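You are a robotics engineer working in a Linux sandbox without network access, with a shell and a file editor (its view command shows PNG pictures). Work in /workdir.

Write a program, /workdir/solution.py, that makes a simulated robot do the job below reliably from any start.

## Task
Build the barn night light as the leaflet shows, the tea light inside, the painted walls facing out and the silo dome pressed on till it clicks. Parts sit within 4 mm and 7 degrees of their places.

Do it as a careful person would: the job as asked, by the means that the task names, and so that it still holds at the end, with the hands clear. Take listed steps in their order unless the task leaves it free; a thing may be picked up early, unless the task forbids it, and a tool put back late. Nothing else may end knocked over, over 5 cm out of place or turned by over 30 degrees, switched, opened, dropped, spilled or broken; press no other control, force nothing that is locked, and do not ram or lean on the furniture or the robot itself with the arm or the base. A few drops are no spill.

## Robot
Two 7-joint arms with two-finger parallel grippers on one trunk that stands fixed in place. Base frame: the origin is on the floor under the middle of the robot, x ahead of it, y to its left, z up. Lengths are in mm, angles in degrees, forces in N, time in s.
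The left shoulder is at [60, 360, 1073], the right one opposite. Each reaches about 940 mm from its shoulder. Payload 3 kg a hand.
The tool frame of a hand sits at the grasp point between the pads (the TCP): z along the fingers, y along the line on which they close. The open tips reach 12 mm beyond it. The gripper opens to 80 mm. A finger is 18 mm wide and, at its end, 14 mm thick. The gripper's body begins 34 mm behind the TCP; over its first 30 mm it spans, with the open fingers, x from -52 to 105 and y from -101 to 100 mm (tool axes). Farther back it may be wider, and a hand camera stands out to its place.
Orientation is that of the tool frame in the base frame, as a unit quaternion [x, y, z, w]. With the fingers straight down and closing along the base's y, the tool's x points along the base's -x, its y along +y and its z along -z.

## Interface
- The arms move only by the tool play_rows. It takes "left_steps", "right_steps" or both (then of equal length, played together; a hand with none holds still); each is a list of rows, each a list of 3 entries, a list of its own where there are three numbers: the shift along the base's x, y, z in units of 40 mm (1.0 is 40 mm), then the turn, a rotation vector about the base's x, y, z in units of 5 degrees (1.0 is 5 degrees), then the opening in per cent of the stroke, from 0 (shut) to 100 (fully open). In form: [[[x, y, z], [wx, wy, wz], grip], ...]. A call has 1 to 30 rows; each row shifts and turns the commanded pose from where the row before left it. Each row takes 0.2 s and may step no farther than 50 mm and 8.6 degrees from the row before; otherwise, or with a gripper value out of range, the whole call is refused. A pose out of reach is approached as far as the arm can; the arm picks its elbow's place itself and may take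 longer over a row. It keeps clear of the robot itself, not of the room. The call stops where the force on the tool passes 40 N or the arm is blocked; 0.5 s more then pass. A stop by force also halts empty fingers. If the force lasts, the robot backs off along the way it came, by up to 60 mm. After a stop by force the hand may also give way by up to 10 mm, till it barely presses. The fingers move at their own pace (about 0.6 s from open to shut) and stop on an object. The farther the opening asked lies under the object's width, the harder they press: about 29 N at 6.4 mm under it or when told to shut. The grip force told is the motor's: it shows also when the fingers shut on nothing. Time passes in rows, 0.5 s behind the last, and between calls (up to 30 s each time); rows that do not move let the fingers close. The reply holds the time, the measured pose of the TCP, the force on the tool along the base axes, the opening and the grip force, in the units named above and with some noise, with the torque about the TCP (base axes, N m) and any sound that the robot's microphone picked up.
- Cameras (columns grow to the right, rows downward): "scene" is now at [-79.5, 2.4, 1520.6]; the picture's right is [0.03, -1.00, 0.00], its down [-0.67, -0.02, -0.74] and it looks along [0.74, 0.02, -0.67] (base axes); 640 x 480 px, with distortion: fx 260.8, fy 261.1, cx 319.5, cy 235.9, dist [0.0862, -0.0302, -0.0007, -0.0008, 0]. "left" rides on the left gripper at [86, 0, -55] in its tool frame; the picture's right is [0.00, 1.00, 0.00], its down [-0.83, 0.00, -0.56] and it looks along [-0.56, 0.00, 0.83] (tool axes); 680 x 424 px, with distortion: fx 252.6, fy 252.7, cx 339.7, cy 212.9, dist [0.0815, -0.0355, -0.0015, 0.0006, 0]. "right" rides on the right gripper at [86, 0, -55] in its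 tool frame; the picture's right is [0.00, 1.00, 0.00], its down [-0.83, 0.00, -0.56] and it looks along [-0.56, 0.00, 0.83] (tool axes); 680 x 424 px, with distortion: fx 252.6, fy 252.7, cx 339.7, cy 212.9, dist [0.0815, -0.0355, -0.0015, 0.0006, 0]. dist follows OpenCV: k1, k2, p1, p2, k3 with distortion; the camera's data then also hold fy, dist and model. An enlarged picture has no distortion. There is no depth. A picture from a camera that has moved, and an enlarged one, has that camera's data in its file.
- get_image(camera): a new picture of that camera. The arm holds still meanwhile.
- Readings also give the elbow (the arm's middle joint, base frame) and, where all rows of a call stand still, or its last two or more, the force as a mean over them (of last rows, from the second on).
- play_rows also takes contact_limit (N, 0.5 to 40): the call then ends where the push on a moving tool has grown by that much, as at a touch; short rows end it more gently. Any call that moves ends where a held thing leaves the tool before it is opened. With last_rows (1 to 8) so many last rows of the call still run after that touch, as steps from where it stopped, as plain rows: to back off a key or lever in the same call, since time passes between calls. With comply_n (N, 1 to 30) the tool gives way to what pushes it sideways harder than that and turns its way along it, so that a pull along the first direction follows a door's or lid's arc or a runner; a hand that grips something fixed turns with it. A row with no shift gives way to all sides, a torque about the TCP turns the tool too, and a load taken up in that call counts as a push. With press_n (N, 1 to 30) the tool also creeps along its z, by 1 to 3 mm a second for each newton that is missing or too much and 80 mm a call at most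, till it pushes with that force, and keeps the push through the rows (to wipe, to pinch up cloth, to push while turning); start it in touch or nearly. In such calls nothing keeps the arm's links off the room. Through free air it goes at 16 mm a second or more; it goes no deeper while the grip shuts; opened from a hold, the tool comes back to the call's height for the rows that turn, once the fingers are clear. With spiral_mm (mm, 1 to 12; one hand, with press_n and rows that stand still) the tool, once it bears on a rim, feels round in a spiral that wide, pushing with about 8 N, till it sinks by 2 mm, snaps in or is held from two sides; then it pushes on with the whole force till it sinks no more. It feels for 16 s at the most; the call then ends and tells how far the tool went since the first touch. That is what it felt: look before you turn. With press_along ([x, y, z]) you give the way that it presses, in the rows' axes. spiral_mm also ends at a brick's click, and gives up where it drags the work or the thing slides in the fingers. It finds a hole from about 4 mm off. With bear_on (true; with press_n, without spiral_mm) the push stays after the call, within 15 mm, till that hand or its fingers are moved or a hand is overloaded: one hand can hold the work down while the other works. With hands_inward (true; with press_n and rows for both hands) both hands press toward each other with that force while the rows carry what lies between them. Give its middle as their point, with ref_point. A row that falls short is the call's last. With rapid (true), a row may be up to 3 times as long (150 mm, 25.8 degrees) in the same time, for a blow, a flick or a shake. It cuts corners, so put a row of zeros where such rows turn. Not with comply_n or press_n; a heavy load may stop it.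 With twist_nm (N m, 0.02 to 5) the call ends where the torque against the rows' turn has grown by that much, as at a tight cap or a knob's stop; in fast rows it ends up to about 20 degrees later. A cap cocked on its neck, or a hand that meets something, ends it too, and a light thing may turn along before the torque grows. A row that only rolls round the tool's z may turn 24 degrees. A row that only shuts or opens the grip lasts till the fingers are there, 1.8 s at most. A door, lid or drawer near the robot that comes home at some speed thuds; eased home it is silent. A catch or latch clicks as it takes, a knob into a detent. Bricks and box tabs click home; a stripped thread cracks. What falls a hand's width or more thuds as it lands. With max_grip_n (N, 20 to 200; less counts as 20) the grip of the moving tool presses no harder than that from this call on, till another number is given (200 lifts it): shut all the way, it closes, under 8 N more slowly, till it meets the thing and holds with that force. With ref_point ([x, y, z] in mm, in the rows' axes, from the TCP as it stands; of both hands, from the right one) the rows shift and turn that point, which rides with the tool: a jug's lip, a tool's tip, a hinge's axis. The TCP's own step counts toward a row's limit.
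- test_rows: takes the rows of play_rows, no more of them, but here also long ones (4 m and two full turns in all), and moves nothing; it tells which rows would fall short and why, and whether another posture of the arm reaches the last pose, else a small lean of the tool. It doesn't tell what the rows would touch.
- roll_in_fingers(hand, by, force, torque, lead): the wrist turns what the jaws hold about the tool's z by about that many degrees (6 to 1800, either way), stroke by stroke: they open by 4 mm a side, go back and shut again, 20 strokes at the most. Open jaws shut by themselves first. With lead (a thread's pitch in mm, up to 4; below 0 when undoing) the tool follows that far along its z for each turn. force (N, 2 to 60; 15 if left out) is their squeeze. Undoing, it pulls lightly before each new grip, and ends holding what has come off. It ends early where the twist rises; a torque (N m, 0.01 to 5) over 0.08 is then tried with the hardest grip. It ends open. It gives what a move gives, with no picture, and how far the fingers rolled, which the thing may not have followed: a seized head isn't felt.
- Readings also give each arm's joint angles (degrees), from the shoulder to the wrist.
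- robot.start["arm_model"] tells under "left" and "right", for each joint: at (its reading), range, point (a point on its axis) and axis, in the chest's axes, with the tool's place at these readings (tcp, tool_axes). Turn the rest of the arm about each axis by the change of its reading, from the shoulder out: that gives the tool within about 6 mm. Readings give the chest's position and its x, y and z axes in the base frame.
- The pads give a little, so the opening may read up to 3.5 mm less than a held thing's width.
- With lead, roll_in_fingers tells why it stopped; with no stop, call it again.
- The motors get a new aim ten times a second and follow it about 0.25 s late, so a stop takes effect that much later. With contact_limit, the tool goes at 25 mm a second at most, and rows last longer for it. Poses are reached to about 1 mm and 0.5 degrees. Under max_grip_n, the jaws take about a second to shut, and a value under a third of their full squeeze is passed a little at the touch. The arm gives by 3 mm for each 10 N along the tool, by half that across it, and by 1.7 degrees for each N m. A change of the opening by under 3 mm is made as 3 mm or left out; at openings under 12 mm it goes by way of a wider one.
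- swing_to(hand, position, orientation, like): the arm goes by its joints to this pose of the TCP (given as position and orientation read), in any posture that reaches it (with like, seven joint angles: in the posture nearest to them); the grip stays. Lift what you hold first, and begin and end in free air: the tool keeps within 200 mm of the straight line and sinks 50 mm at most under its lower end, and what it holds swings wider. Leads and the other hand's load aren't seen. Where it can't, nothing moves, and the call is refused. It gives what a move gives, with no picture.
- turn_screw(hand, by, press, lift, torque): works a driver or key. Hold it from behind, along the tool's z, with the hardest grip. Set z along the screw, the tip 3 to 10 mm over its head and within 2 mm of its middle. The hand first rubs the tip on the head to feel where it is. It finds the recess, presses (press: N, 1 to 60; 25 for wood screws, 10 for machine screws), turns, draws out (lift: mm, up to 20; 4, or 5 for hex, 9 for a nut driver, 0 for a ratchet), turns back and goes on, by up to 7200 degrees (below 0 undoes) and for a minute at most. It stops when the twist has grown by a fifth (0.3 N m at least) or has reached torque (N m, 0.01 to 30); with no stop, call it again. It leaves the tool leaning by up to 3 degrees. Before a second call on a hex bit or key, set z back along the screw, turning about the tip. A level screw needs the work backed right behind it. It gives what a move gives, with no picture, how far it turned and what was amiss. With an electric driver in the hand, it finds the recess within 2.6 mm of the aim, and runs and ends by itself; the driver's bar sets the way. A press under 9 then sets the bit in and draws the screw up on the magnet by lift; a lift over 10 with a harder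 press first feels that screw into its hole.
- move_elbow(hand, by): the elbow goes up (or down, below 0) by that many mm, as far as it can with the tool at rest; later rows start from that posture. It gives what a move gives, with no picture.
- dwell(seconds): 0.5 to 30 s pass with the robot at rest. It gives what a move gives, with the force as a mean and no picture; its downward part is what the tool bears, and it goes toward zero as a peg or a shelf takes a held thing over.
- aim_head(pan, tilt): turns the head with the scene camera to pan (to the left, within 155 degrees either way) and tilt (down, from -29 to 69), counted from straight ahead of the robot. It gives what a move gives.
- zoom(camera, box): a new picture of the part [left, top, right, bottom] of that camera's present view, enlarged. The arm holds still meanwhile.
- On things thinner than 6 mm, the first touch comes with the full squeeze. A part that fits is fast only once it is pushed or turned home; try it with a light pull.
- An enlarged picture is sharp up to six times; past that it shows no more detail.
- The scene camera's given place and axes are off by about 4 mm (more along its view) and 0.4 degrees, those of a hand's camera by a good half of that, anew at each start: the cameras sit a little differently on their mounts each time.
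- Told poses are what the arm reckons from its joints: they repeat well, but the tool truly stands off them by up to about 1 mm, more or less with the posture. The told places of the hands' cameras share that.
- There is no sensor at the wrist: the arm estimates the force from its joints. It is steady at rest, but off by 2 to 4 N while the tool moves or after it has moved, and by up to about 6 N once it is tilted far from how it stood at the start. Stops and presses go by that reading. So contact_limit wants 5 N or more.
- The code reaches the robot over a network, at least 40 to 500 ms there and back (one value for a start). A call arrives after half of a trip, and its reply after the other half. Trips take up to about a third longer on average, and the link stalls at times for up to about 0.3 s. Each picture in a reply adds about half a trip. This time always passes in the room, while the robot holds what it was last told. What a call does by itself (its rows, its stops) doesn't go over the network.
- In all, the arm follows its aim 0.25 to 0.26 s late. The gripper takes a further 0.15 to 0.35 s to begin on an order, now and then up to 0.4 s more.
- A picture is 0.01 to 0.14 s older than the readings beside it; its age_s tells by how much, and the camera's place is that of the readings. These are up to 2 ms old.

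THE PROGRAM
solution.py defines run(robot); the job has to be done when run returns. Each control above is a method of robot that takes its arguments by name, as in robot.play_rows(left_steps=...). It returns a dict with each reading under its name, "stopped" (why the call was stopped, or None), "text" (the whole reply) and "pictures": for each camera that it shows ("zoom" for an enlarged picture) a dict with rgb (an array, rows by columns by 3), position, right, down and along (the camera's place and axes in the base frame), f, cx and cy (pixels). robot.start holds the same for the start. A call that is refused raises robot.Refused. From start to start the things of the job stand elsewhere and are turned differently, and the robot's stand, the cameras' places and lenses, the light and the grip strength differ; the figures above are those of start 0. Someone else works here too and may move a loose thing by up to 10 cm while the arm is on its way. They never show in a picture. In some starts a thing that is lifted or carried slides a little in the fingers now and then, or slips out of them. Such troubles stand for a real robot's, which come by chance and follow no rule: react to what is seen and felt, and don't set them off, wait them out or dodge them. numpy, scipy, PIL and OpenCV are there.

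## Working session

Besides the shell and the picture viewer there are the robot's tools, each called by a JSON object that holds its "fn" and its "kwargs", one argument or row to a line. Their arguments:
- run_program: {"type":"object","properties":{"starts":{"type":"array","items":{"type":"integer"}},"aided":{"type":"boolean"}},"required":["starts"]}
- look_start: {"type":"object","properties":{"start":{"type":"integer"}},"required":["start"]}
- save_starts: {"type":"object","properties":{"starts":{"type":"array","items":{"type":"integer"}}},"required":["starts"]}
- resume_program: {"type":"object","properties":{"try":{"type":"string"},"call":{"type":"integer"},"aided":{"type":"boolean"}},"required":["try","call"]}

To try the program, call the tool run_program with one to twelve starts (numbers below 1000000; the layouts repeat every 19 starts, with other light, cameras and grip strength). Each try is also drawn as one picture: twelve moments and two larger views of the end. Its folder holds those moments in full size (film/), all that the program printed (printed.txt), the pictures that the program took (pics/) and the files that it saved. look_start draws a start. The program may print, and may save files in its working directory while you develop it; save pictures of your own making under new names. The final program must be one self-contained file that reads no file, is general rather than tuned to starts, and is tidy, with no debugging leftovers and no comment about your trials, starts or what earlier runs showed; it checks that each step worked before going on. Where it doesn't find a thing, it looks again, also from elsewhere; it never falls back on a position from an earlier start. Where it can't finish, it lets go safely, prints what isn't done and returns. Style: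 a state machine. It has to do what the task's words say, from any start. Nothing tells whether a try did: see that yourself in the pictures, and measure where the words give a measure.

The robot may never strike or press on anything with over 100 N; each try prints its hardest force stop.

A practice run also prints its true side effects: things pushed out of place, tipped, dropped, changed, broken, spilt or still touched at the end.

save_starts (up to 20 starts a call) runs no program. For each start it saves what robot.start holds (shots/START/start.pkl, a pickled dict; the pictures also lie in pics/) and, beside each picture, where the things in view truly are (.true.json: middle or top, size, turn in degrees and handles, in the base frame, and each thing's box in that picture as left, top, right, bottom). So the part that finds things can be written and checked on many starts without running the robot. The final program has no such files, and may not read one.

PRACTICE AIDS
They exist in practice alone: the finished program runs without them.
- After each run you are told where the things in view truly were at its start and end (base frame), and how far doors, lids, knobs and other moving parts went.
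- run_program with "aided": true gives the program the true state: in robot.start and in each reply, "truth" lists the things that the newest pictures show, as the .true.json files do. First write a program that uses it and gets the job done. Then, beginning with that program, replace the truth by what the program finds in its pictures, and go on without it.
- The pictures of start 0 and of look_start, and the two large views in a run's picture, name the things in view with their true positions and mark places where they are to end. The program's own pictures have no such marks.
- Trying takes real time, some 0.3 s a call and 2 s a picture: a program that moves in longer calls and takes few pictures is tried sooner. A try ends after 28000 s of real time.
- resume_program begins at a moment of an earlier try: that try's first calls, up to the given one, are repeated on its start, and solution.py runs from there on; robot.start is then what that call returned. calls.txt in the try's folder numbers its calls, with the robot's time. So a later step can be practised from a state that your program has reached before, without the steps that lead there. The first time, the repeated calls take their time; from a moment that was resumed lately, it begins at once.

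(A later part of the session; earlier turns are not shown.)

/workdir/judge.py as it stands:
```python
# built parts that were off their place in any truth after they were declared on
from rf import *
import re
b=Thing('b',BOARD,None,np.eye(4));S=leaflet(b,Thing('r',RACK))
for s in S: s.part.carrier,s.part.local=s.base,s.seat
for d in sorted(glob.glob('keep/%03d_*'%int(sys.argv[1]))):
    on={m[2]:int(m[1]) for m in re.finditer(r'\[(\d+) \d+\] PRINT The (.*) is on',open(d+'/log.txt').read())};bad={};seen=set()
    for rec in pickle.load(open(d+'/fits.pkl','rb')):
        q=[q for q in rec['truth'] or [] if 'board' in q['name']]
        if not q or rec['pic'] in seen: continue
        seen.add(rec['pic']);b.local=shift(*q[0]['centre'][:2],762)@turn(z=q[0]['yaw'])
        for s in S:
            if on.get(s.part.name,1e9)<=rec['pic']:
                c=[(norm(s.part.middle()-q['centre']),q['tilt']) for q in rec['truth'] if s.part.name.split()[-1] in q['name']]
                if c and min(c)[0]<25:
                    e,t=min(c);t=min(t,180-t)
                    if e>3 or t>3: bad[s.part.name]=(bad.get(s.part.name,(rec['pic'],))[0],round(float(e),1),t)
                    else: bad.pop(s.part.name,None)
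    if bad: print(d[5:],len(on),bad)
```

```bash
cd /workdir && sed -n 331,640p src/4_bench.py
```

```text
            rooms = np.array([gap(piece, thing, 9) for piece in hand for thing in self.known()
                              if thing is not part or piece is hand[0]] + [lowest[0] - 3])
            if rooms.min() < 1 or min(lowest) < 1.5:
                return np.inf
            cost = max(cost, 4 * (np.maximum(1 - rooms / 9, 0) ** 2).sum())
        return cost

    def plan(self, mover, part, choices, start, goal, turns=(0,), arms=None):
        """The best grasp of `part` that takes `mover` from start to goal, either of them with any of the turns."""
        rest, hold = mover.local, inv(mover.pose) @ part.pose

        def in_reach(arm, grasp, pose):
            tools = [pose @ turn(z=by) @ hold @ grasp.pose for by in turns]
            return sorted((cost, by) for cost, by in zip(map(arm.effort, tools), turns) if cost < np.inf)

        def clearest(grasp, pose, ranked, bound):
            best = None
            for cost, by in ranked:
                if cost < bound - 0.3:
                    mover.pose = pose @ turn(z=by)
                    cost += self.crowding(part.pose @ grasp.pose, grasp.opening, part)
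                    if cost < bound:
                        bound, best = cost, by
            return bound, best

        options = [(arm, grasp, in_reach(arm, grasp, start), in_reach(arm, grasp, goal))
                   for arm in arms or self.arms for grasp in choices]
        options = sorted((o for o in options if o[2] and o[3]), key=lambda o: o[1].cost + o[2][0][0] + o[3][0][0])
        best, bound = None, 1e3
        for arm, grasp, starts, ends in options:
            start_cost, first = clearest(grasp, start, starts, bound - grasp.cost - ends[0][0])
            end_cost, last = clearest(grasp, goal, ends, bound - grasp.cost - start_cost)
            if first is not None and last is not None:
                bound = grasp.cost + start_cost + end_cost
                best = Plan(arm, grasp, bound, first, last)
        mover.local = rest
        return best

    def route(self, step):
        """The plan for a step, if there is one."""
        part = step.part
        plan = self.plan(part, part, step.choices, part.pose, step.release, step.turns)
        return plan or (self.relay(step, self.pickups(part)) if part.astray else None)

    # Turning a fallen part upright, by passing it from hand to hand.

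    @staticmethod
    def slips_on(part, grasp, *ways):
        """Whether the hand can come along its fingers, and from these ways, and shut with only its pads touching."""
        alone = Thing(part.name, part.shape, None, np.eye(4))
        hands = [make_hand(grasp.pose, grasp.width + 3)] + [
            make_hand(shift(*back * way) @ grasp.pose, grasp.opening - 2)
            for back in (12, 30) for way in (-grasp.pose[:3, 2], *ways)]
        return grasp.cost < np.inf and grasp.width < 75 and all(
            gap(piece, alone, 4) > (3 if piece.shape is PALM else 0.3) for hand in hands for piece in hand)

    def pickups(self, part):
        """The plans that take up the part as it lies."""
        for pose in PINCHES[part.shape]:
            tool = part.pose @ pose
            lean = norm(lean_of(tool))
            if lean < 62 and min(arm.effort(tool) for arm in self.arms) < np.inf:
                grasp = self.clear_pinch(part, pose)
                for arm in self.arms:
                    yield Plan(arm, grasp, grasp.cost + lean / 30 + arm.effort(part.pose @ grasp.pose))

    def clear_pinch(self, part, pose):
        """The best pinch close to this pose that has the fingertips clear of what the part lies on and by."""
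        tool, best = part.pose @ pose, Grasp(pose, 0, np.inf)
        fingers = make_hand(tool, pinch(part.shape, pose).width + 4)[1:]
        floors = [min(finger.corners()[:, 2].min() - TABLE_HEIGHT for finger in fingers)]
        floors.append(min(floors + [gap(finger, slab) for finger in fingers for slab in (self.board, self.rack)]))
        way = (inv(part.pose) @ backed(tool, 1) - pose)[:3, 3]
        for aside in (0, -5, 5):
            for rise in np.unique(np.maximum(1.6 - np.c_[floors], (0, 4, 7.5))):
                grasp = pinch(part.shape, shift(*rise * way + aside * np.cross(way, pose[:3, 1])) @ pose)
                if grasp.cost < best.cost and self.slips_on(part, grasp, way):
                    grasp.cost += max(self.crowding(part.pose @ grasp.pose, opening, part)
                                      for opening in (grasp.width, grasp.opening))
                    best = min(best, grasp, key=lambda grasp: grasp.cost)
            if best.cost < np.inf:
                break
        return best

    def meeting(self, giver, taker):
        """How awkward a handover is, and the part's pose for it, with the hands pointing down and inward."""
        both = giver, taker
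        left, right = [plan.hold[:3, 2] for plan in both][::giver.arm.sign]
        if giver.arm is taker.arm or angle(left, right) < 85:
            return np.inf, None
        frame = shift(*(giver.hold + taker.hold)[:3, 3] / 2)
        across, up = unit(right - left), unit(1e-4 * giver.hold[:3, 0] - left - right)
        frame[:3, :3] = np.column_stack([np.cross(across, up), across, up])
        poses = [shift(*MEETING) @ turn(y=pitch) @ inv(frame) for pitch in (0, -25)]
        strains = [sum(plan.arm.strain(pose @ plan.hold) for plan in both) for pose in poses]
        cost = min(strains) + 3 + angle(left, right) / 90
        for backs in (0, 0), (0, 30), (30, 0):
            if cost < np.inf:
                hands = [make_hand(plan.hold @ shift(z=-back), plan.grasp.opening) for plan, back in zip(both, backs)]
                room = min(gap(a, b) for a, b in itertools.product(*hands))
                cost += (15 - room) ** 2 / 80 if room > 4 else np.inf
        return cost, poses[np.argmin(strains)]

    def handovers(self, givers, takers):
        """Those of the givers that can pass the part on, each with the best of the takers to follow it."""
        takers = cheapest(takers)
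        for giver in givers:
            best, bound = None, np.inf
            for taker in takers:
                cost = taker.cost + self.meeting(giver, taker)[0] if taker.cost + 5 < bound else np.inf
                if cost < bound:
                    best, bound = taker, cost
            if best:
                yield Plan(giver.arm, giver.grasp, giver.cost + bound, then=best)

    def relay(self, step, starts):
        """The best plan that leads from one of the starts, over as few handovers as will do, to the step's place."""
        part, starts = step.part, cheapest(starts)
        if not starts:
            return None
        holds = [pinch(part.shape, pose) for pose in PINCHES[part.shape][::2]]
        holds = [replace(grasp, cost=1 + 2 * grasp.cost) for grasp in holds
                 if grasp.cost < 2 and self.slips_on(part, grasp)]
        steep = [grasp for grasp in holds if norm(lean_of(grasp.pose)) < 62 and abs(grasp.pose[2, 1]) < 0.1
                 and norm(apply(grasp.pose, PAD_MIDDLE * UP)[:2]) < 1 and len(step.turns) == 1]
        takers = [replace(plan, first=by) for arm in self.arms for choices in (step.choices, steep)
                  for plan in cheapest((self.plan(part, part, [grasp], step.release, step.release, step.turns, [arm])
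                                        for grasp in choices), 8) for by in step.turns[::2]]
        for _ in range(3):
            plans = cheapest(itertools.islice(self.handovers(starts, takers), 10))
            if plans:
                break
            middles = [Plan(arm, grasp, grasp.cost) for grasp in holds for arm in self.arms]
            takers += list(self.handovers(middles, takers))
        return plans[0] if plans else None

    # Bringing the board and the rack into reach.

    def overreach(self, arm, points):
        return norm(points - arm.shoulder[:2]).max(-1) - UPRIGHT_REACH

    def haul_for(self, part):
        """The haul that has to come before this part, if any."""
        if self.rack_home is None:
            self.rack_home = flat(self.rack.pose) + (-8, 24, 0)     # a little room for the board
        if part.shape is TEA_LIGHT:
            return None
        return self.rack_haul() or (self.board_haul() if part.shape is GABLE else None)

    def best_haul(self, base, handles, ways, costs):
        """The cheapest of the ways (n, k, 3) on which the board and the rack stay apart."""
        board, rack = (ways, flat(self.rack.pose)) if base is self.board else (flat(self.board.pose), ways)
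        room = between(board, rack)
        costs = costs + 40 * np.maximum(np.minimum(room[:, 0] - 1, 14) - room.min(1), 0)
        costs += 10 * np.maximum(14 - room[:, -1], 0) + 0.1 * norm((ways[:, -1] - ways[:, 0]) * (1, 1, 4))
        way = ways[costs.argmin()]
        return Haul(base, handles, way) if norm((way[-1] - way[0]) * (1, 1, 3)) > 7 else None

    def handles(self):
        """The plates in the rack's slots, the best to haul it by first."""
        parts = [thing for thing in self.things if thing.carrier is self.rack and thing.local[2, 3] < TAB - 1]
        return sorted(parts, key=lambda part: (part.shape is not SUNFLOWER, abs(part.local[0, 3])))

    def rack_haul(self):
        """The rack comes forward while its plates are out of reach, and then goes back."""
        parts = self.handles()
        if not parts:
            return None
        here, slots = flat(self.rack.pose), [part.local[:2, 3] for part in parts]
        ends = self.rack_home + grid(np.arange(-200, 1, 4), np.arange(0, 41, 4), [0])
        too_far = self.overreach(self.left, spots(ends, slots))
        if self.overreach(self.left, spots(self.rack_home, slots)) < 0:
            ends, too_far = self.rack_home[None], np.zeros(1)
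            if norm((here - self.rack_home) * (1, 1, 1.5)) < 14:
                return None
        elif self.overreach(self.left, spots(here, slots)) < 4:
            return None
        costs = 10 * np.maximum(too_far + 6, 0)
        return self.best_haul(self.rack, parts, np.linspace(here, ends, 9, axis=1), costs)

    def board_haul(self):
        """The board comes by its dowel till the front gable can go in, and by that gable the rest of the way."""
        gable = self.steps[1].part
        steered = gable.carrier is self.board
        far_points = [(-35, 66), (-150, 58), (142, 58), (170, -14)] if steered else [(-35, -22)]

        def misfits(places):
            too_far = self.overreach(self.left, spots(places, far_points))
            overhang = 5 - self.on_table(spots(places, [(-134, -66), (94, -66)])).min(-1)
            if not steered:
                return np.stack([too_far, overhang], -1)
            return np.stack([too_far, overhang, 8 - between(places, self.rack_home),
                             self.overreach(self.right, spots(places, [DOWEL[:2]]))], -1)

        here = flat(self.board.pose)
        if misfits(here).max() < 4:
            return None
        if steered:
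            ends = grid(np.arange(560, 760, 4), np.arange(-100, 240, 5), np.arange(-126, -70, 2))
            ends = ends[np.argsort(misfits(ends).max(1))[:4000]]
            ways = np.linspace(here, ends, 9, axis=1)
        else:
            ways = self.trailing(here, grid(np.arange(-160, 61, 4), np.arange(-80, 121, 4)))
        corners = self.on_table(spots(ways[:, -1], footprint(BOARD_SIZE))).min(1)
        misfit = misfits(ways[:, -1])
        costs = (10 * np.maximum(misfit, 0) + np.maximum(misfit + 12, 0) ** 2 / 8).sum(1)
        return self.best_haul(self.board, [gable if steered else self.board], ways,
                              costs + 0.5 * np.maximum(10 - corners, 0))

    @staticmethod
    def trailing(here, pulls):
        """The ways of the board when its dowel is pulled by so much; it swings as it follows."""
        friction_radius, stages = 125, 8
        ways = [np.tile(here, (len(pulls), 1))]
        for _ in range(stages):
            dowel = spots(ways[-1], [DOWEL[:2]])[:, 0]
            lever, pull = dowel - ways[-1][:, :2], pulls / stages
            swing = (lever[:, 0] * pull[:, 1] - lever[:, 1] * pull[:, 0]) / (friction_radius ** 2 + norm(lever) ** 2)
            at_dowel = np.c_[dowel + pull, ways[-1][:, 2] + np.degrees(swing)]
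            ways.append(np.c_[spots(at_dowel, [-DOWEL[:2]])[:, 0], at_dowel[:, 2]])
        return np.stack(ways, 1)

    # Making room.

    def hindrances(self, step):
        """The fewest loose or racked neighbours without which the step could be done, nearest first."""
        gaps = {t: gap(t, step.part, 130) for t in self.known()[2:] if t.carrier in (None, self.rack)}
        near = sorted((t for t in gaps if t is not step.part and gaps[t] < 130),
                      key=lambda t: (t.carrier is self.rack and t not in self.handles(), gaps[t]))
        self.ignored, hindering = near, []
        if near and self.route(step):
            while near:
                thing = near.pop()
                self.ignored = near + hindering
                if not self.route(step):
                    hindering.insert(0, thing)
        self.ignored = []
        return hindering

    def freeing_haul(self, part):
        """The rack comes nearer with a fallen part that lies on it, and goes away from one that lies beside it."""
        here, corners = flat(self.rack.pose), part.corners()[:, :2]
        if not self.handles() or outside(here, RACK_SIZE, corners) > 60:
            return None
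        on_top = outside(here, RACK_SIZE, part.middle()[None, :2]) < -3
        ends = here + grid(np.arange(-40, 1, 10), np.arange(0, 61, 10), [0])
        costs = ends[:, 0] if on_top else -outside(ends, RACK_SIZE, corners)
        overhang = -self.on_table(spots(ends, footprint(RACK_SIZE))).min(1)
        return self.best_haul(self.rack, self.handles(), np.linspace(here, ends, 9, axis=1),
                              costs + 3 * np.maximum(overhang - 30, 0))

    def roof_haul(self, roof):
        """The roof comes nearer by the end of its ridge if it stands too far off to be lifted."""
        here = flat(roof.pose)
        ways = np.linspace(here, here + grid(np.arange(-70, -19, 10), np.arange(-60, 61, 15), [0]), 9, axis=1)
        others = np.vstack([apply(t.pose, t.shape.points[::8]) for t in self.known() if t is not roof])
        room = outside(ways, roof.shape.half_size, others[:, :2]).min(1)
        costs = self.overreach(self.right, ways[:, -1:, :2]) + 10 * np.maximum(25 - room, 0)
        return Haul(roof, [roof], ways[costs.argmin()])

    def in_the_way(self, haul):
        """The loose things that a haul would push or hem in."""
        def hindered(thing):
            room = outside(haul.way, haul.size, thing.corners()[:, :2])
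            return room.min() < min(room[0] - 3, 25) or (thing.shape is CUPOLA and room[-1] < min(room[0], 60))
        return [thing for thing in self.loose() if hindered(thing)]

    def asides(self, thing, wanted, haul):
        """Steps that would take the thing out of the way of the wanted one, best first."""
        if thing.carrier is not self.rack:
            places = self.free_places(thing, haul)
            return [Step(thing, None, place, ()) for place in places[:1] + places[5::len(places) // 8 + 1]]
        stands = [Thing(thing.name, thing.shape, self.rack, shift(x, y, TAB))
                  for x, y in grid((-90, -30, 30, 90), (-68, 0, 70))]
        others = [other for other in self.known() if other not in (thing, self.rack)]
        return [Step(thing, self.rack, stand.local, ()) for stand in sorted(stands, key=lambda s: -gap(s, wanted, 300))
                if min(gap(stand, other, 24) for other in others) >= 24
                and gap(stand, wanted, 300) > gap(thing, wanted, 300) + 10]

    def free_places(self, thing, haul):
        """Poses on bare table, to the right of the work, in which the thing could wait; nearest first."""
        places = np.stack(np.meshgrid(*SEARCHED, TABLE_HEIGHT), -1)[:, :, 0]
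        pixels = self.overview.project(places)
        bare = (self.overview.sample(self.overview.likeness(self.colour), pixels) > 0.4) & self.overview.shows(pixels)
        bare = cv2.medianBlur(bare.astype(np.uint8), 3)
        points = places[::3, ::3, :2].reshape(-1, 2)
        room = 4 * cv2.distanceTransform(bare, cv2.DIST_L2, 3)[::3, ::3].ravel() + 25
        room = np.minimum(room, self.on_table(points) + 20)
        for other in self.loose():
            room = np.minimum(room, norm(points - other.middle()[:2]) - girth(other))
        slabs = [(flat(self.board.pose)[None], BOARD_SIZE), (flat(self.rack.pose)[None], RACK_SIZE)]
        for way, size in slabs + ([(haul.way, haul.size)] if haul else []):
            room = np.minimum(room, outside(way[:, None], size, points[:, None]).min(0) - 25)
        room -= girth(thing)
        cost = (norm(points - thing.middle()[:2]) + 3 * np.maximum(points[:, 1] + 240, 0)
                + 6 * np.maximum(60 - room, 0))
        free = np.flatnonzero((room > 38) & (self.overreach(self.right, points[:, None]) < -20))
        height = TABLE_HEIGHT - thing.shape.corners[:, 2].min()
        return [shift(*points[k], height) @ turn(z=-90) for k in free[np.argsort(cost[free])]]
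```

```bash
cd /workdir && cat build.sh keep.sh lg.sh; ls runs | tail -15; ls keep | tail -5; df -h . | tail -1
```

```text
#!/bin/bash
cd /workdir; cat src/[1-9]_*.py > final.py
if [ "$1" = final ]; then cp final.py solution.py; else cat final.py devwrap.py > solution.py; fi
python -c "import ast;ast.parse(open('solution.py').read())"; wc -l final.py
#!/bin/bash
cd /workdir; for d in runs/$1_*; do k=keep/$(basename $d); mkdir -p $k/pics; cp $d/log.txt $d/fits.pkl $k/; ln -f $d/pics/*_zoom.png $k/pics/ 2>/dev/null || cp $d/pics/*_zoom.png $k/pics/; done
#!/bin/bash
# lg.sh RUNDIR from to  : compact log between call numbers
awk -v a=$2 -v b=$3 '{n=substr($1,2)+0; if(n>=a&&n<=b)print}' runs/$1/log.txt | sed -E 's/ q \[[^]]*\]//; s/play_ //; s/ +/ /g; s/\[ /[/g; s/the force on the tool changed by as much as was asked/TOUCH/' | grep -v " zoom " | cut -c1-${4:-200}
027_start51
027_start52
027_start53
028_start54
028_start55
028_start56
028_start57
028_start58
028_start59
028_start60
028_start61
028_start62
028_start63
028_start64
028_start65
027_start49
027_start50
027_start51
027_start52
027_start53
/dev/vda        252G  9.3G   72G  12% /
```

```bash
cd /workdir && ./keep.sh 028; export OMP_NUM_THREADS=1; python inj.py 028 all | cut -c1-220; python judge.py 028; cat inject.py
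```

```text
54 180 back gable ok t100|H|H DONE
54 267 left wall WRONG t78|no|WRONG t91|no|cannot find|no|cannot find FAIL
54 582 heart ok t180|H DONE
54 803 right sunflower ok t76|H|H DONE
54 1134 right fence ok t90|H DONE
55 221 right wall ok t0 DONE
55 315 cupola ok t0 DONE
55 363 heart ok t89|H|H DONE
55 613 right sunflower ok t81|H DONE
55 718 left fence ok t90|H|H DONE
55 803 right fence ok t0 DONE
56 121 front gable ok t0 DONE
56 227 right wall ok t0|H DONE
56 329 cupola ok t0 DONE
56 374 heart no|cannot find|no|cannot find FAIL
56 758 left pine ok t91|H|H DONE
56 857 right fence no|cannot find|no|WRONG t87|no|cannot find FAIL
57 89 front gable ok t95|H DONE
57 249 left wall ok t0 DONE
57 297 right wall ok t0 DONE
57 407 heart ok t89|H DONE
57 552 dome WRONG t8 DONE
57 688 left fence ok t23 DONE
57 738 right fence no|cannot find|no|cannot find FAIL
58 172 left wall no|WRONG t99|no|cannot find|ok t6|fingers met something |ok t16|fingers met something  FAIL
58 325 right wall ok t90|there is no way to mov|ok t90|there is no way to mov|ok t90|there is no way to mov|ok t90|there is no way to mov|ok t90 FAIL
58 456 cupola ok t83|H DONE
58 518 heart ok t77|H DONE
58 704 dome WRONG t166|H DONE
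58 848 left sunflower ok t90|fingers met something |ok t90|fingers met something |ok t90|fingers met something |ok t90|fingers met something |ok t90 DONE
58 1159 right pine ok t90|H|H DONE
58 1251 left pine ok t13 DONE
58 1315 right fence ok t89|H DONE
59 83 front gable ok t97|H DONE
59 217 back gable ok t101|H DONE
59 363 cupola ok t0 DONE
59 492 upper white ring WRONG t0 DONE
59 611 right pine ok t91|H DONE
60 74 front gable ok t24 DONE
60 216 right wall ok t67|there is no way to mov|ok t67|there is no way to mov|ok t67|there is no way to mov|ok t67|there is no way to mov|ok t67 FAIL
60 334 roof ok t0 DONE
60 382 cupola ok t1 DONE
60 592 right sunflower ok t81|H|H DONE
60 671 right pine ok t0 DONE
60 716 left pine ok t90|H|H|H DONE
60 832 right fence ok t0 DONE
61 39 tea light ok t0 DONE
61 281 cupola ok t1|H|H|H|H DONE
61 533 right sunflower ok t0 DONE
61 578 right pine ok t0 DONE
61 624 left pine ok t0 DONE
61 669 left fence ok t89|H|H DONE
61 748 right fence ok t115|H DONE
62 168 left wall ok t90|H|H DONE
62 256 right wall ok t0|stopped in row 4 (left|ok t90|H|H DONE
62 382 roof ok t0 DONE
62 434 cupola ok t180|H DONE
62 572 upper white ring ok t0|stopped in row 6 (left|ok t0 DONE
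62 705 right sunflower ok t90|H|stopped in row 7 (righ|ok t90|H|H|H|stopped in row 6 (righ|ok t90 DONE
62 886 right pine ok t90|there is no way to mov|ok t91|there is no way to mov|ok t90|there is no way to mov|ok t90|there is no way to mov|ok t91 FAIL
62 982 left fence ok t0 DONE
63 183 right wall ok t90|H DONE
63 276 cupola ok t1 DONE
63 453 left sunflower ok t90|H|H DONE
63 599 left pine ok t90|H|H DONE
63 683 left fence no|cannot find|no|cannot find FAIL
63 900 right fence ok t90|H DONE
64 113 front gable ok t0 DONE
64 337 right wall ok t90|H DONE
64 476 lower white ring WRONG t1 DONE
64 629 right sunflower ok t87|H DONE
64 699 right pine ok t55|H|H DONE
64 781 left pine ok t107|H|H DONE
64 864 left fence ok t0|stopped in row 8 (left|ok t180|H DONE
65 193 left wall ok t180|there is no way to mov|ok t180|there is no way to mov|ok t180|there is no way to mov|ok t180|there is no way to mov|ok t180 FAIL
65 276 right wall ok t90|H DONE
65 399 heart ok t88|there is no way to mov|ok t90|there is no way to mov|ok t90|there is no way to mov|ok t90|there is no way to mov|ok t91 FAIL
65 543 lower white ring ok t0 DONE
65 673 left sunflower ok t90|H|H DONE
65 750 right sunflower ok t90|H DONE
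65 827 right pine ok t70|H DONE
65 900 left pine ok t14 DONE
65 964 right fence ok t0 DONE
72 11
028_start64 18 {'back gable': (635, 4.5, 5), 'roof': (635, 8.9, 0), 'cupola': (635, 8.9, 0), 'heart': (635, 8.9, 0)}


def run(robot, SHARE=0.5, ONLY=None):
    t0 = _time.time()
    rng = np.random.RandomState(int(abs(robot.start['left_position'][0]) * 100 + abs(robot.start['right_position'][1]) * 10) + SEED)
    job = _S['job'] = Job(_Rec(robot)); b = job.bench
    doomed = {s.part.name for s in b.steps if rng.rand() < SHARES.get(s.part.name.split()[-1], SHARE)}
    carry0 = Job.carry
    def carry(self):
        part, arm = self.step.part, self.arm
        if part.name not in doomed or self.step is not self.todo[0]: return carry0(self)
        doomed.discard(part.name); w = self.plan.grasp.width
        way = (self.step.goal[:3, 3] - part.pose[:3, 3]) * (1, 1, 0)
        far = rng.rand() < 0.55; h = 115 if far else rng.uniform(30, 115)
        d = unit(way) * rng.uniform(0, 1) ** 2 * min(norm(way), 260) * far + np.r_[rng.randn(2) * 3.5, 0]
        arm.move((raised(arm.pose, h), FAST))
        if norm(d) > 25: arm.move((shift(*d - 20 * unit(d)) @ arm.pose, FAST)); d = 20 * unit(d)
        arm.read(self.robot.play_rows(**{arm.side + '_steps': [[(d / 120).tolist(), [0, 0, 0], (w + 3) / .8]] * 4}))
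        arm.aim = arm.pose; arm.set_grip(0)
        raise Trouble('INJECT ' + part.name)
    Job.carry = carry
    route0 = b.route; b.route = lambda s: None if s.part.shape is ROOF and b.overreach(b.right, s.part.middle()[None, :2]) > 60 else route0(s)
    gone = set(); missing0 = b.missing
    b.missing = lambda: [t for t in missing0() if t.name not in gone]
    try:
        while True:
            job.run()
            if not job.todo: break
            name = job.todo[0].part.name; _bi.print('FAILED', name); gone.add(name)
            if job.todo[0].part.astray: job.todo[0].part.lose()
            names = [s.part.name for s in b.steps]; i = names.index(name)
            if i == 1 or len(gone) > 4: break
            out = {name} | set(names[max(i, 5):8] if i in (2, 5, 6) else names[i:12] if 8 <= i < 12 else [])
            job.todo = [s for s in job.todo if s.part.name not in out]; job.troubles = job.detours = 0
            if not job.todo: break
    except Exception: _log(_tb.format_exc()); _bi.print(_tb.format_exc()[-900:])
    _pk.dump(_FITS, open('fits.pkl', 'wb')); _log('real', _time.time() - t0, 'cpu', _time.process_time())
SEED = 1; SHARES = dict(light=.3, gable=.45, wall=.5, roof=.4, ring=.25, dome=.3)
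```

```bash
cd /workdir && cat src/3_arm.py
```

```text
# --------------------------------------------------------------------- moving

DOWN = turn(y=180)          # the tool with its fingers straight down
PAD_MIDDLE = 3.5            # ahead of the TCP
PAD = np.array([point for point in grid(range(-8, 9), [0], range(-5, 12)) if abs(point).sum() < 18])
FAST, STEADY, SLOW, CREEP = 32.0, 12.0, 2.5, 0.45      # mm a row
SOFT_GRIP, FULL_GRIP = 20, 200      # N at most; the tea light's thin shell takes only the first


class Trouble(Exception):
    """Something did not go as planned; the job looks afresh and goes on."""


def lean_of(pose):
    """The rotation vector that tips a tool from straight down to this pose."""
    axis = np.cross(-UP, pose[:3, 2])
    return unit(axis) * np.degrees(np.arctan2(norm(axis), -pose[2, 2]))


def twist_of(pose):
    return yaw_of(turn(*-lean_of(pose)) @ pose @ DOWN)


def raised(pose, by):
    return shift(z=by) @ pose


def backed(tool, by):
    """The tool drawn back as steeply as its pads can slide along what is between them."""
    return shift(*by * unit(UP - tool[2, 1] * tool[:3, 1])) @ tool


def make_hand(pose, opening):
    palm = Thing("hand", PALM, None, pose)
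    return [palm] + [Thing("finger", FINGER, palm, turn(z=side) @ shift(y=opening / 2)) for side in (0, 180)]


class Arm:
    """One arm with its hand and its camera."""

    def __init__(self, robot, side):
        start = robot.start
        self.robot, self.side, self.sign = robot, side, 1 if side == "left" else -1
        self.shoulder = np.add(start["chest position"], start["arm_model"][side]["point"][0])
        self.hand = make_hand(DOWN, 0)
        self.palm = self.hand[0]
        self.clicked = self.laden = False
        self.aim = DOWN         # the pose last asked for, from which the next rows count
        self.read(start)
        self.grip = min(self.opening, 80.0)
        self.told_mount = inv(self.pose) @ camera_of(start["pictures"][side])
        self.mount = self.told_mount
        self.rest = shift(430, 520 * self.sign, 1050) @ DOWN

    @property
    def pose(self):
        return self.palm.pose

    def read(self, reply):
        pose = shift(*reply[f"{self.side}_position"])
        pose[:3, :3] = Rotation.from_quat(reply[f"{self.side}_orientation"]).as_matrix()
        self.palm.pose = pose
        lag = six_of(inv(self.aim) @ pose)
        followed = not reply.get("stopped") and norm(lag[:3]) < 1.6 and norm(lag[3:]) < 0.7
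        self.aim = self.aim @ motion(lag / 4) if followed else pose
        self.opening, self.joints = reply[f"{self.side}_opening"], reply[f"{self.side}_joint angles"]
        for finger, model in zip(self.hand[1:], make_hand(pose, self.opening)[1:]):
            finger.local = model.local
        self.force = reply[f"{self.side}_wrist_force"]
        self.clicked |= any(sound in str(reply.get("heard")) for sound in ("snap", "click"))

    def holds(self, width):
        return self.laden and -4.5 < self.opening - width < 1.5

    def posture(self, pose):
        """With the elbow up at this pose: the reach to spare, the wrist's bend and roll, the forearm's swivel."""
        upper_arm, lower_arm, elbow_kink = 326.6, 392.8, np.radians(12.1)
        along = pose[:3, 2]
        to_flange = pose[:3, 3] - 207 * along - self.shoulder
        forearm = unit(to_flange)
        for _ in range(3):
            crank = unit((forearm @ along) * along - forearm)
            to_wrist = to_flange + 88 * crank
            length = norm(to_wrist)
            cosine = (length ** 2 + lower_arm ** 2 - upper_arm ** 2) / (2 * length * lower_arm)
            rise = np.arcsin(to_wrist[2] / length) - np.arccos(min(cosine, 1)) - elbow_kink
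            forearm = np.append(np.cos(rise) * unit(to_wrist[:2]), np.sin(rise))
        bent, down = (unit(way - (way @ forearm) * forearm) for way in (along, -UP))
        roll = self.sign * np.degrees(np.arctan2(pose[:3, 1] @ crank, pose[:3, 0] @ crank))
        return upper_arm + lower_arm - length, angle(forearm, along), wrap(roll + 45) - 45, angle(bent, down)

    def strain(self, pose):
        """How near a pose is to the arm's limits: 0 if it is easy, inf if it is beyond them."""
        spare, bend, roll, swivel = self.posture(pose)
        margins = np.array([spare - 4, bend - 14, 156 - abs(roll + 45), 130 - swivel])
        if margins.min() < 0:
            return np.inf
        return 3 * (np.maximum(1 - margins / 22, 0) ** 2).sum()

    def effort(self, tool):
        """The strain of working at this pose and of coming to it from above."""
        above = raised(tool, 1000 - tool[2, 3]) if tool[2, 3] < 900 else tool
        return max(self.strain(tool), self.strain(above) / 2) + abs(self.posture(tool)[2]) / 150

    def line(self, start, goal, step=FAST):
        """One pose a row from start to goal, turning the way that the wrist can."""
        roll = self.sign * (self.posture(goal)[2] - self.posture(start)[2])
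        twist = wrap(twist_of(goal) - twist_of(start) - roll) + roll
        way, tipping = goal[:3, 3] - start[:3, 3], lean_of(goal) - lean_of(start)
        count = int(np.ceil(max(norm(way) / step, np.hypot(twist, norm(tipping)) / 7, 1)))
        paces = np.r_[0.25, 0.6, np.ones(count - 1), 0.6, 0.25] if step > SLOW else np.ones(count)
        return [shift(*start[:3, 3] + t * way) @ turn(*lean_of(start) + t * tipping)
                @ turn(z=twist_of(start) + t * twist) @ DOWN for t in np.cumsum(paces) / paces.sum()]

    def move(self, *legs, opening=None, touch=None):
        """Goes through the legs, each (pose, mm a row). True if a touch of that force ended it."""
        poses = [self.aim]
        for goal, step in legs:
            poses += self.line(poses[-1], goal, step)
        if opening is not None:
            self.grip = opening
        places = np.round([pose[:3, 3] for pose in poses], 1)       # the robot counts in tenths of a mm
        rows = [[(way / 40).tolist(), (six_of(b @ inv(a))[3:] / 5).tolist(), self.grip / 0.8]
                for way, a, b in zip(np.diff(places, axis=0), poses, poses[1:])]
        limit = {"contact_limit": touch} if touch else {}
        for first in range(0, len(rows), 30):
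            reply = self.robot.play_rows(**{f"{self.side}_steps": rows[first:first + 30]}, **limit)
            self.aim, width = poses[min(first + 30, len(rows))], self.opening
            self.read(reply)
            if reply["stopped"]:
                if touch and "force" in reply["stopped"]:
                    return True
                self.laden &= "left the tool" not in reply["stopped"]
                raise Trouble(reply["stopped"])
            if self.laden and self.opening < width - 5:
                raise Trouble(f"the {self.side} hand is losing its hold")
        return False

    def push(self, force):
        """Pushes down till something clicks or the force is reached, and eases off again."""
        depth = 0
        while not self.clicked and self.force[2] < force and depth < 24:
            self.move((raised(self.aim, -2), CREEP))
            depth += 2
        self.move((raised(self.aim, max(depth - 2, 0)), SLOW / 2))

    def set_grip(self, opening, force=FULL_GRIP):
        self.grip, self.laden = opening, not opening
        rows = [[[0, 0, 0], [0, 0, 0], opening / 0.8]] * 2
        self.read(self.robot.play_rows(**{f"{self.side}_steps": rows}, max_grip_n=force))

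    def shut_on(self, part):
        self.set_grip(0, SOFT_GRIP if part.shape is TEA_LIGHT else FULL_GRIP)

    def raise_elbow(self):
        if abs(self.joints[2]) > 25:
            self.read(self.robot.move_elbow(hand=self.side, by=300))

    def swing_to_rest(self):
        self.read(self.robot.swing_to(hand=self.side, position=self.rest[:3, 3].tolist(),
                                      orientation=[0, 1, 0, 0], like=[-23, -10, 0, 135, 0, 55, -23]))


# --------------------------------------------------------------- the leaflet


@dataclass
class Grasp:
    pose: np.ndarray        # the tool in the part's frame
    width: float
    cost: float
    margin: float = 12.0

    @property
    def opening(self):
        return min(self.width + self.margin, 80)


def grasps(width, heights, ways=(0, 180), leans=(0, 6, 13, 20, 28, 36), at=(0, 0), cost=0):
    """Grasps with the pads' middle at one of the heights, of which the first is best.

    Way 0 closes along the part's y; the tool leans about the line on which it closes.
    """
    return [Grasp(shift(*at, height) @ turn(z=way) @ turn(y=lean) @ DOWN @ shift(z=-PAD_MIDDLE),
                  width, cost + abs(lean) / 20 + rank / 2)
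            for rank, height in enumerate(heights) for way in ways
            for lean in sorted({side * lean for lean in leans for side in (-1, 1)})]


ANY_TURN = tuple(range(0, 360, 15))
GRASPS = {
    TEA_LIGHT: grasps(36, (14.5, 16), (0,)),
    GABLE: grasps(8, (80,), leans=(0, 10, 20)) + grasps(8, (91, 94, 97), leans=(0,), cost=9),
    WALL: grasps(8, (45, 48.5), leans=(0,)),
    ROOF: grasps(22, (61, 62.5), (90, -90), (0, 10, 20, 28, 36, 44, 52, 60)),
    CUPOLA: grasps(34, (21.5,), (0, 90, 180, -90)),
    HEART: grasps(8, (20, 24)),
    WHITE_RING: grasps(46, (26,), (0,), (0, 10, 20)),
    RED_RING: grasps(46, (26,), (0,), (0, 10, 20)),
    DOME: grasps(49, (11.5, 13), (0,)),
    SUNFLOWER: grasps(8, (42,)),
    PINE: grasps(8, (60, 68)),
    FENCE: grasps(56, (23, 28), (90, -90)) + grasps(8, (28,)),
}
HAULING_GRASPS = {
    **GRASPS,
    BOARD: grasps(10, (78, 88), ANY_TURN, (0, 15, 28, 40, 50), DOWEL[:2]),
    ROOF: [replace(grasp, margin=26) for end in (-52, -40, 40, 52) for skew in range(-24, 25, 12) for grasp in
           grasps(22, (63,), (skew - 90, skew + 90), range(30, 63, 4), (0, end), abs(end) / 9 + abs(skew) / 3)],
}


def pinches(ways, *spots):
    """Poses of the tool all round the lines that run these ways through each of the spots (x, z) and its mirror."""
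    return [shift(x, 0, z) @ across @ grasp.pose for x, z in sorted(set(mirrored(*spots))) for across in ways
            for grasp in grasps(0, (0,), leans=range(0, 181, 15))]


WIDTH, THICKNESS, HEIGHT = [turn(z=90)], [turn()], [turn(x=90)]
ASLANT, DIAMETER = [turn(y=by) @ turn(z=90) for by in (-45, 45)], [turn(z=by) for by in range(0, 180, 15)]
PINCHES = {     # ways to take up a part that has fallen, and to hold it between two handovers
    GABLE: pinches(WIDTH, (0, -10.5)) + pinches(THICKNESS, (0, 80), (35, 13), (35, 48), (0, 5)),
    WALL: (pinches(WIDTH, (0, -10.5)) + pinches(HEIGHT, (0, 22.5), (14, 22.5), (35, 27))
           + pinches(THICKNESS, (0, 45), (30, 10), (31, 46), (0, 2))),
    HEART: (pinches(WIDTH, (0, 23), (0, 0)) + pinches(HEIGHT, (0, 10)) + pinches(ASLANT, (0, 19))
            + pinches(THICKNESS, (0, 22), (0, -3))),
    SUNFLOWER: (pinches(WIDTH, (0, 42), (0, 0)) + pinches(HEIGHT, (0, 24)) + pinches(ASLANT, (0, 42))
                + pinches(THICKNESS, (0, 44), (0, -1))),
    PINE: pinches(WIDTH, (0, 1), (0, 14), (0, 34), (0, 53)) + pinches(THICKNESS, (0, 62), (6, 22), (0, -1)),
    FENCE: (pinches(WIDTH, (0, 3), (0, 23), (0, -10.5)) + pinches(HEIGHT, (7.5, 14))
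            + pinches(THICKNESS, (0, 28), (21, 24), (19, 3), (0, -1))),
    CUPOLA: pinches(WIDTH + THICKNESS, (0, 9), (0, 26)) + pinches(HEIGHT, (0, 14)),
    ROOF: pinches(WIDTH, (0, 61)),
    **{shape: pinches(DIAMETER, (0, height)) for shape, height in zip(ROUND, (8, 10, 10, 5))},
}


def pinch(shape, pose):
    """The grasp that shutting the fingers at this pose gives. It costs the more, the less the pads get hold of."""
    eyes = apply(pose, [(0, -1e4, 0), (0, 1e4, 0)])
    depths = np.array([shape.cast(eye, unit(apply(pose, PAD) - eye))[0] for eye in eyes])
    nearest = depths.min(1)
    area = (depths < nearest[:, None] + 2.5).all(0).sum()
    if area < 10:
        return Grasp(pose, 0, np.inf)
    return Grasp(pose @ shift(y=(nearest[0] - nearest[1]) / 2), 2e4 - nearest.sum(), 100 / area, 8)


@dataclass(eq=False)
class Step:
    """A part and where it goes."""
    part: Thing
    base: Thing             # None for the table
    seat: np.ndarray        # on the base
    entries: tuple = (TAB,)     # heights over the seat at which the part enters something tight
    short: float = 0.0      # the hand has no room to take it lower than this
    tip: float = 0.0        # it is tipped by this much about its x on the way in
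    choices: list = None    # of grasps
    clicks: bool = False

    def __post_init__(self):
        self.origin = Thing("origin", self.part.shape, self.part.carrier, self.part.local)
        self.choices = self.choices or GRASPS[self.part.shape]
        self.turns = ANY_TURN if self.part.shape in ROUND else (0,)

    @property
    def haunts(self):
        """The snug places into which the part may drop."""
        places = self.origin, Thing("seat", self.part.shape, self.base, self.seat)
        return [place for place in places if place.known]

    @property
    def goal(self):
        return self.base.pose @ self.seat if self.base else self.seat

    @property
    def release(self):
        """The part's pose where the hand lets go of it."""
        return self.goal @ shift(z=(self.short - TAB) / 2) @ turn(x=self.tip) @ shift(z=(self.short + TAB) / 2)

    def sits_in(self, place):
        """Whether the part is in that place but for a press."""
        off = inv(place.pose) @ self.part.pose
        askew = angle(off[:3, 2], UP) if self.part.shape in ROUND else norm(six_of(off)[3:])
        return norm(off[:2, 3]) < 2.5 and abs(off[2, 3]) < 8 and askew < 7


def leaflet(board, rack):
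    """The kit's parts in the order in which they go on."""
    def racked(name, shape, x, y):
        return Thing(name, shape, rack, shift(x, y))

    def on_dowel(name, shape, height):
        over = DOWEL[2] - height
        return Step(Thing(name, shape), board, shift(*DOWEL[:2], height), (over,), max(over - 60.5, 0),
                    clicks=shape is DOME)

    roof, cupola = Thing("roof", ROOF), Thing("cupola", CUPOLA)
    between_gables = (62, 58, 54, TAB)
    return [
        Step(Thing("tea light", TEA_LIGHT), board, shift(*BARN, -4.3), (4.3,), short=0.7),
        Step(racked("front gable", GABLE, 64, 105.5), board, shift(-35, -22)),
        Step(racked("back gable", GABLE, -64, 105.5), board, shift(-35, 66) @ turn(z=180)),
        Step(racked("left wall", WALL, -64, 35), board, shift(-79, 22) @ turn(z=-90), between_gables),
        Step(racked("right wall", WALL, 64, 35), board, shift(9, 22) @ turn(z=90), between_gables,
             short=5.0, tip=-3.0, choices=grasps(8, (55,), leans=(0,))),
        Step(roof, board, shift(*BARN, 48), (10, 6)),
        Step(cupola, roof, shift(z=65)),
        Step(racked("heart", HEART, 0, -100), cupola, shift(z=28)),
        on_dowel("lower white ring", WHITE_RING, 0),
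        on_dowel("red ring", RED_RING, 30),
        on_dowel("upper white ring", WHITE_RING, 60),
        on_dowel("dome", DOME, 90),
        Step(racked("left sunflower", SUNFLOWER, -32, -35), board, shift(-125, -12)),
        Step(racked("right sunflower", SUNFLOWER, 32, -35), board, shift(128, -14)),
        Step(racked("right pine", PINE, 100, -35), board, shift(134, 58)),
        Step(racked("left pine", PINE, -100, -35), board, shift(-128, 58)),
        Step(racked("left fence", FENCE, 82, -100), board, shift(-115, -66)),
        Step(racked("right fence", FENCE, -82, -100), board, shift(75, -66)),
    ]
```

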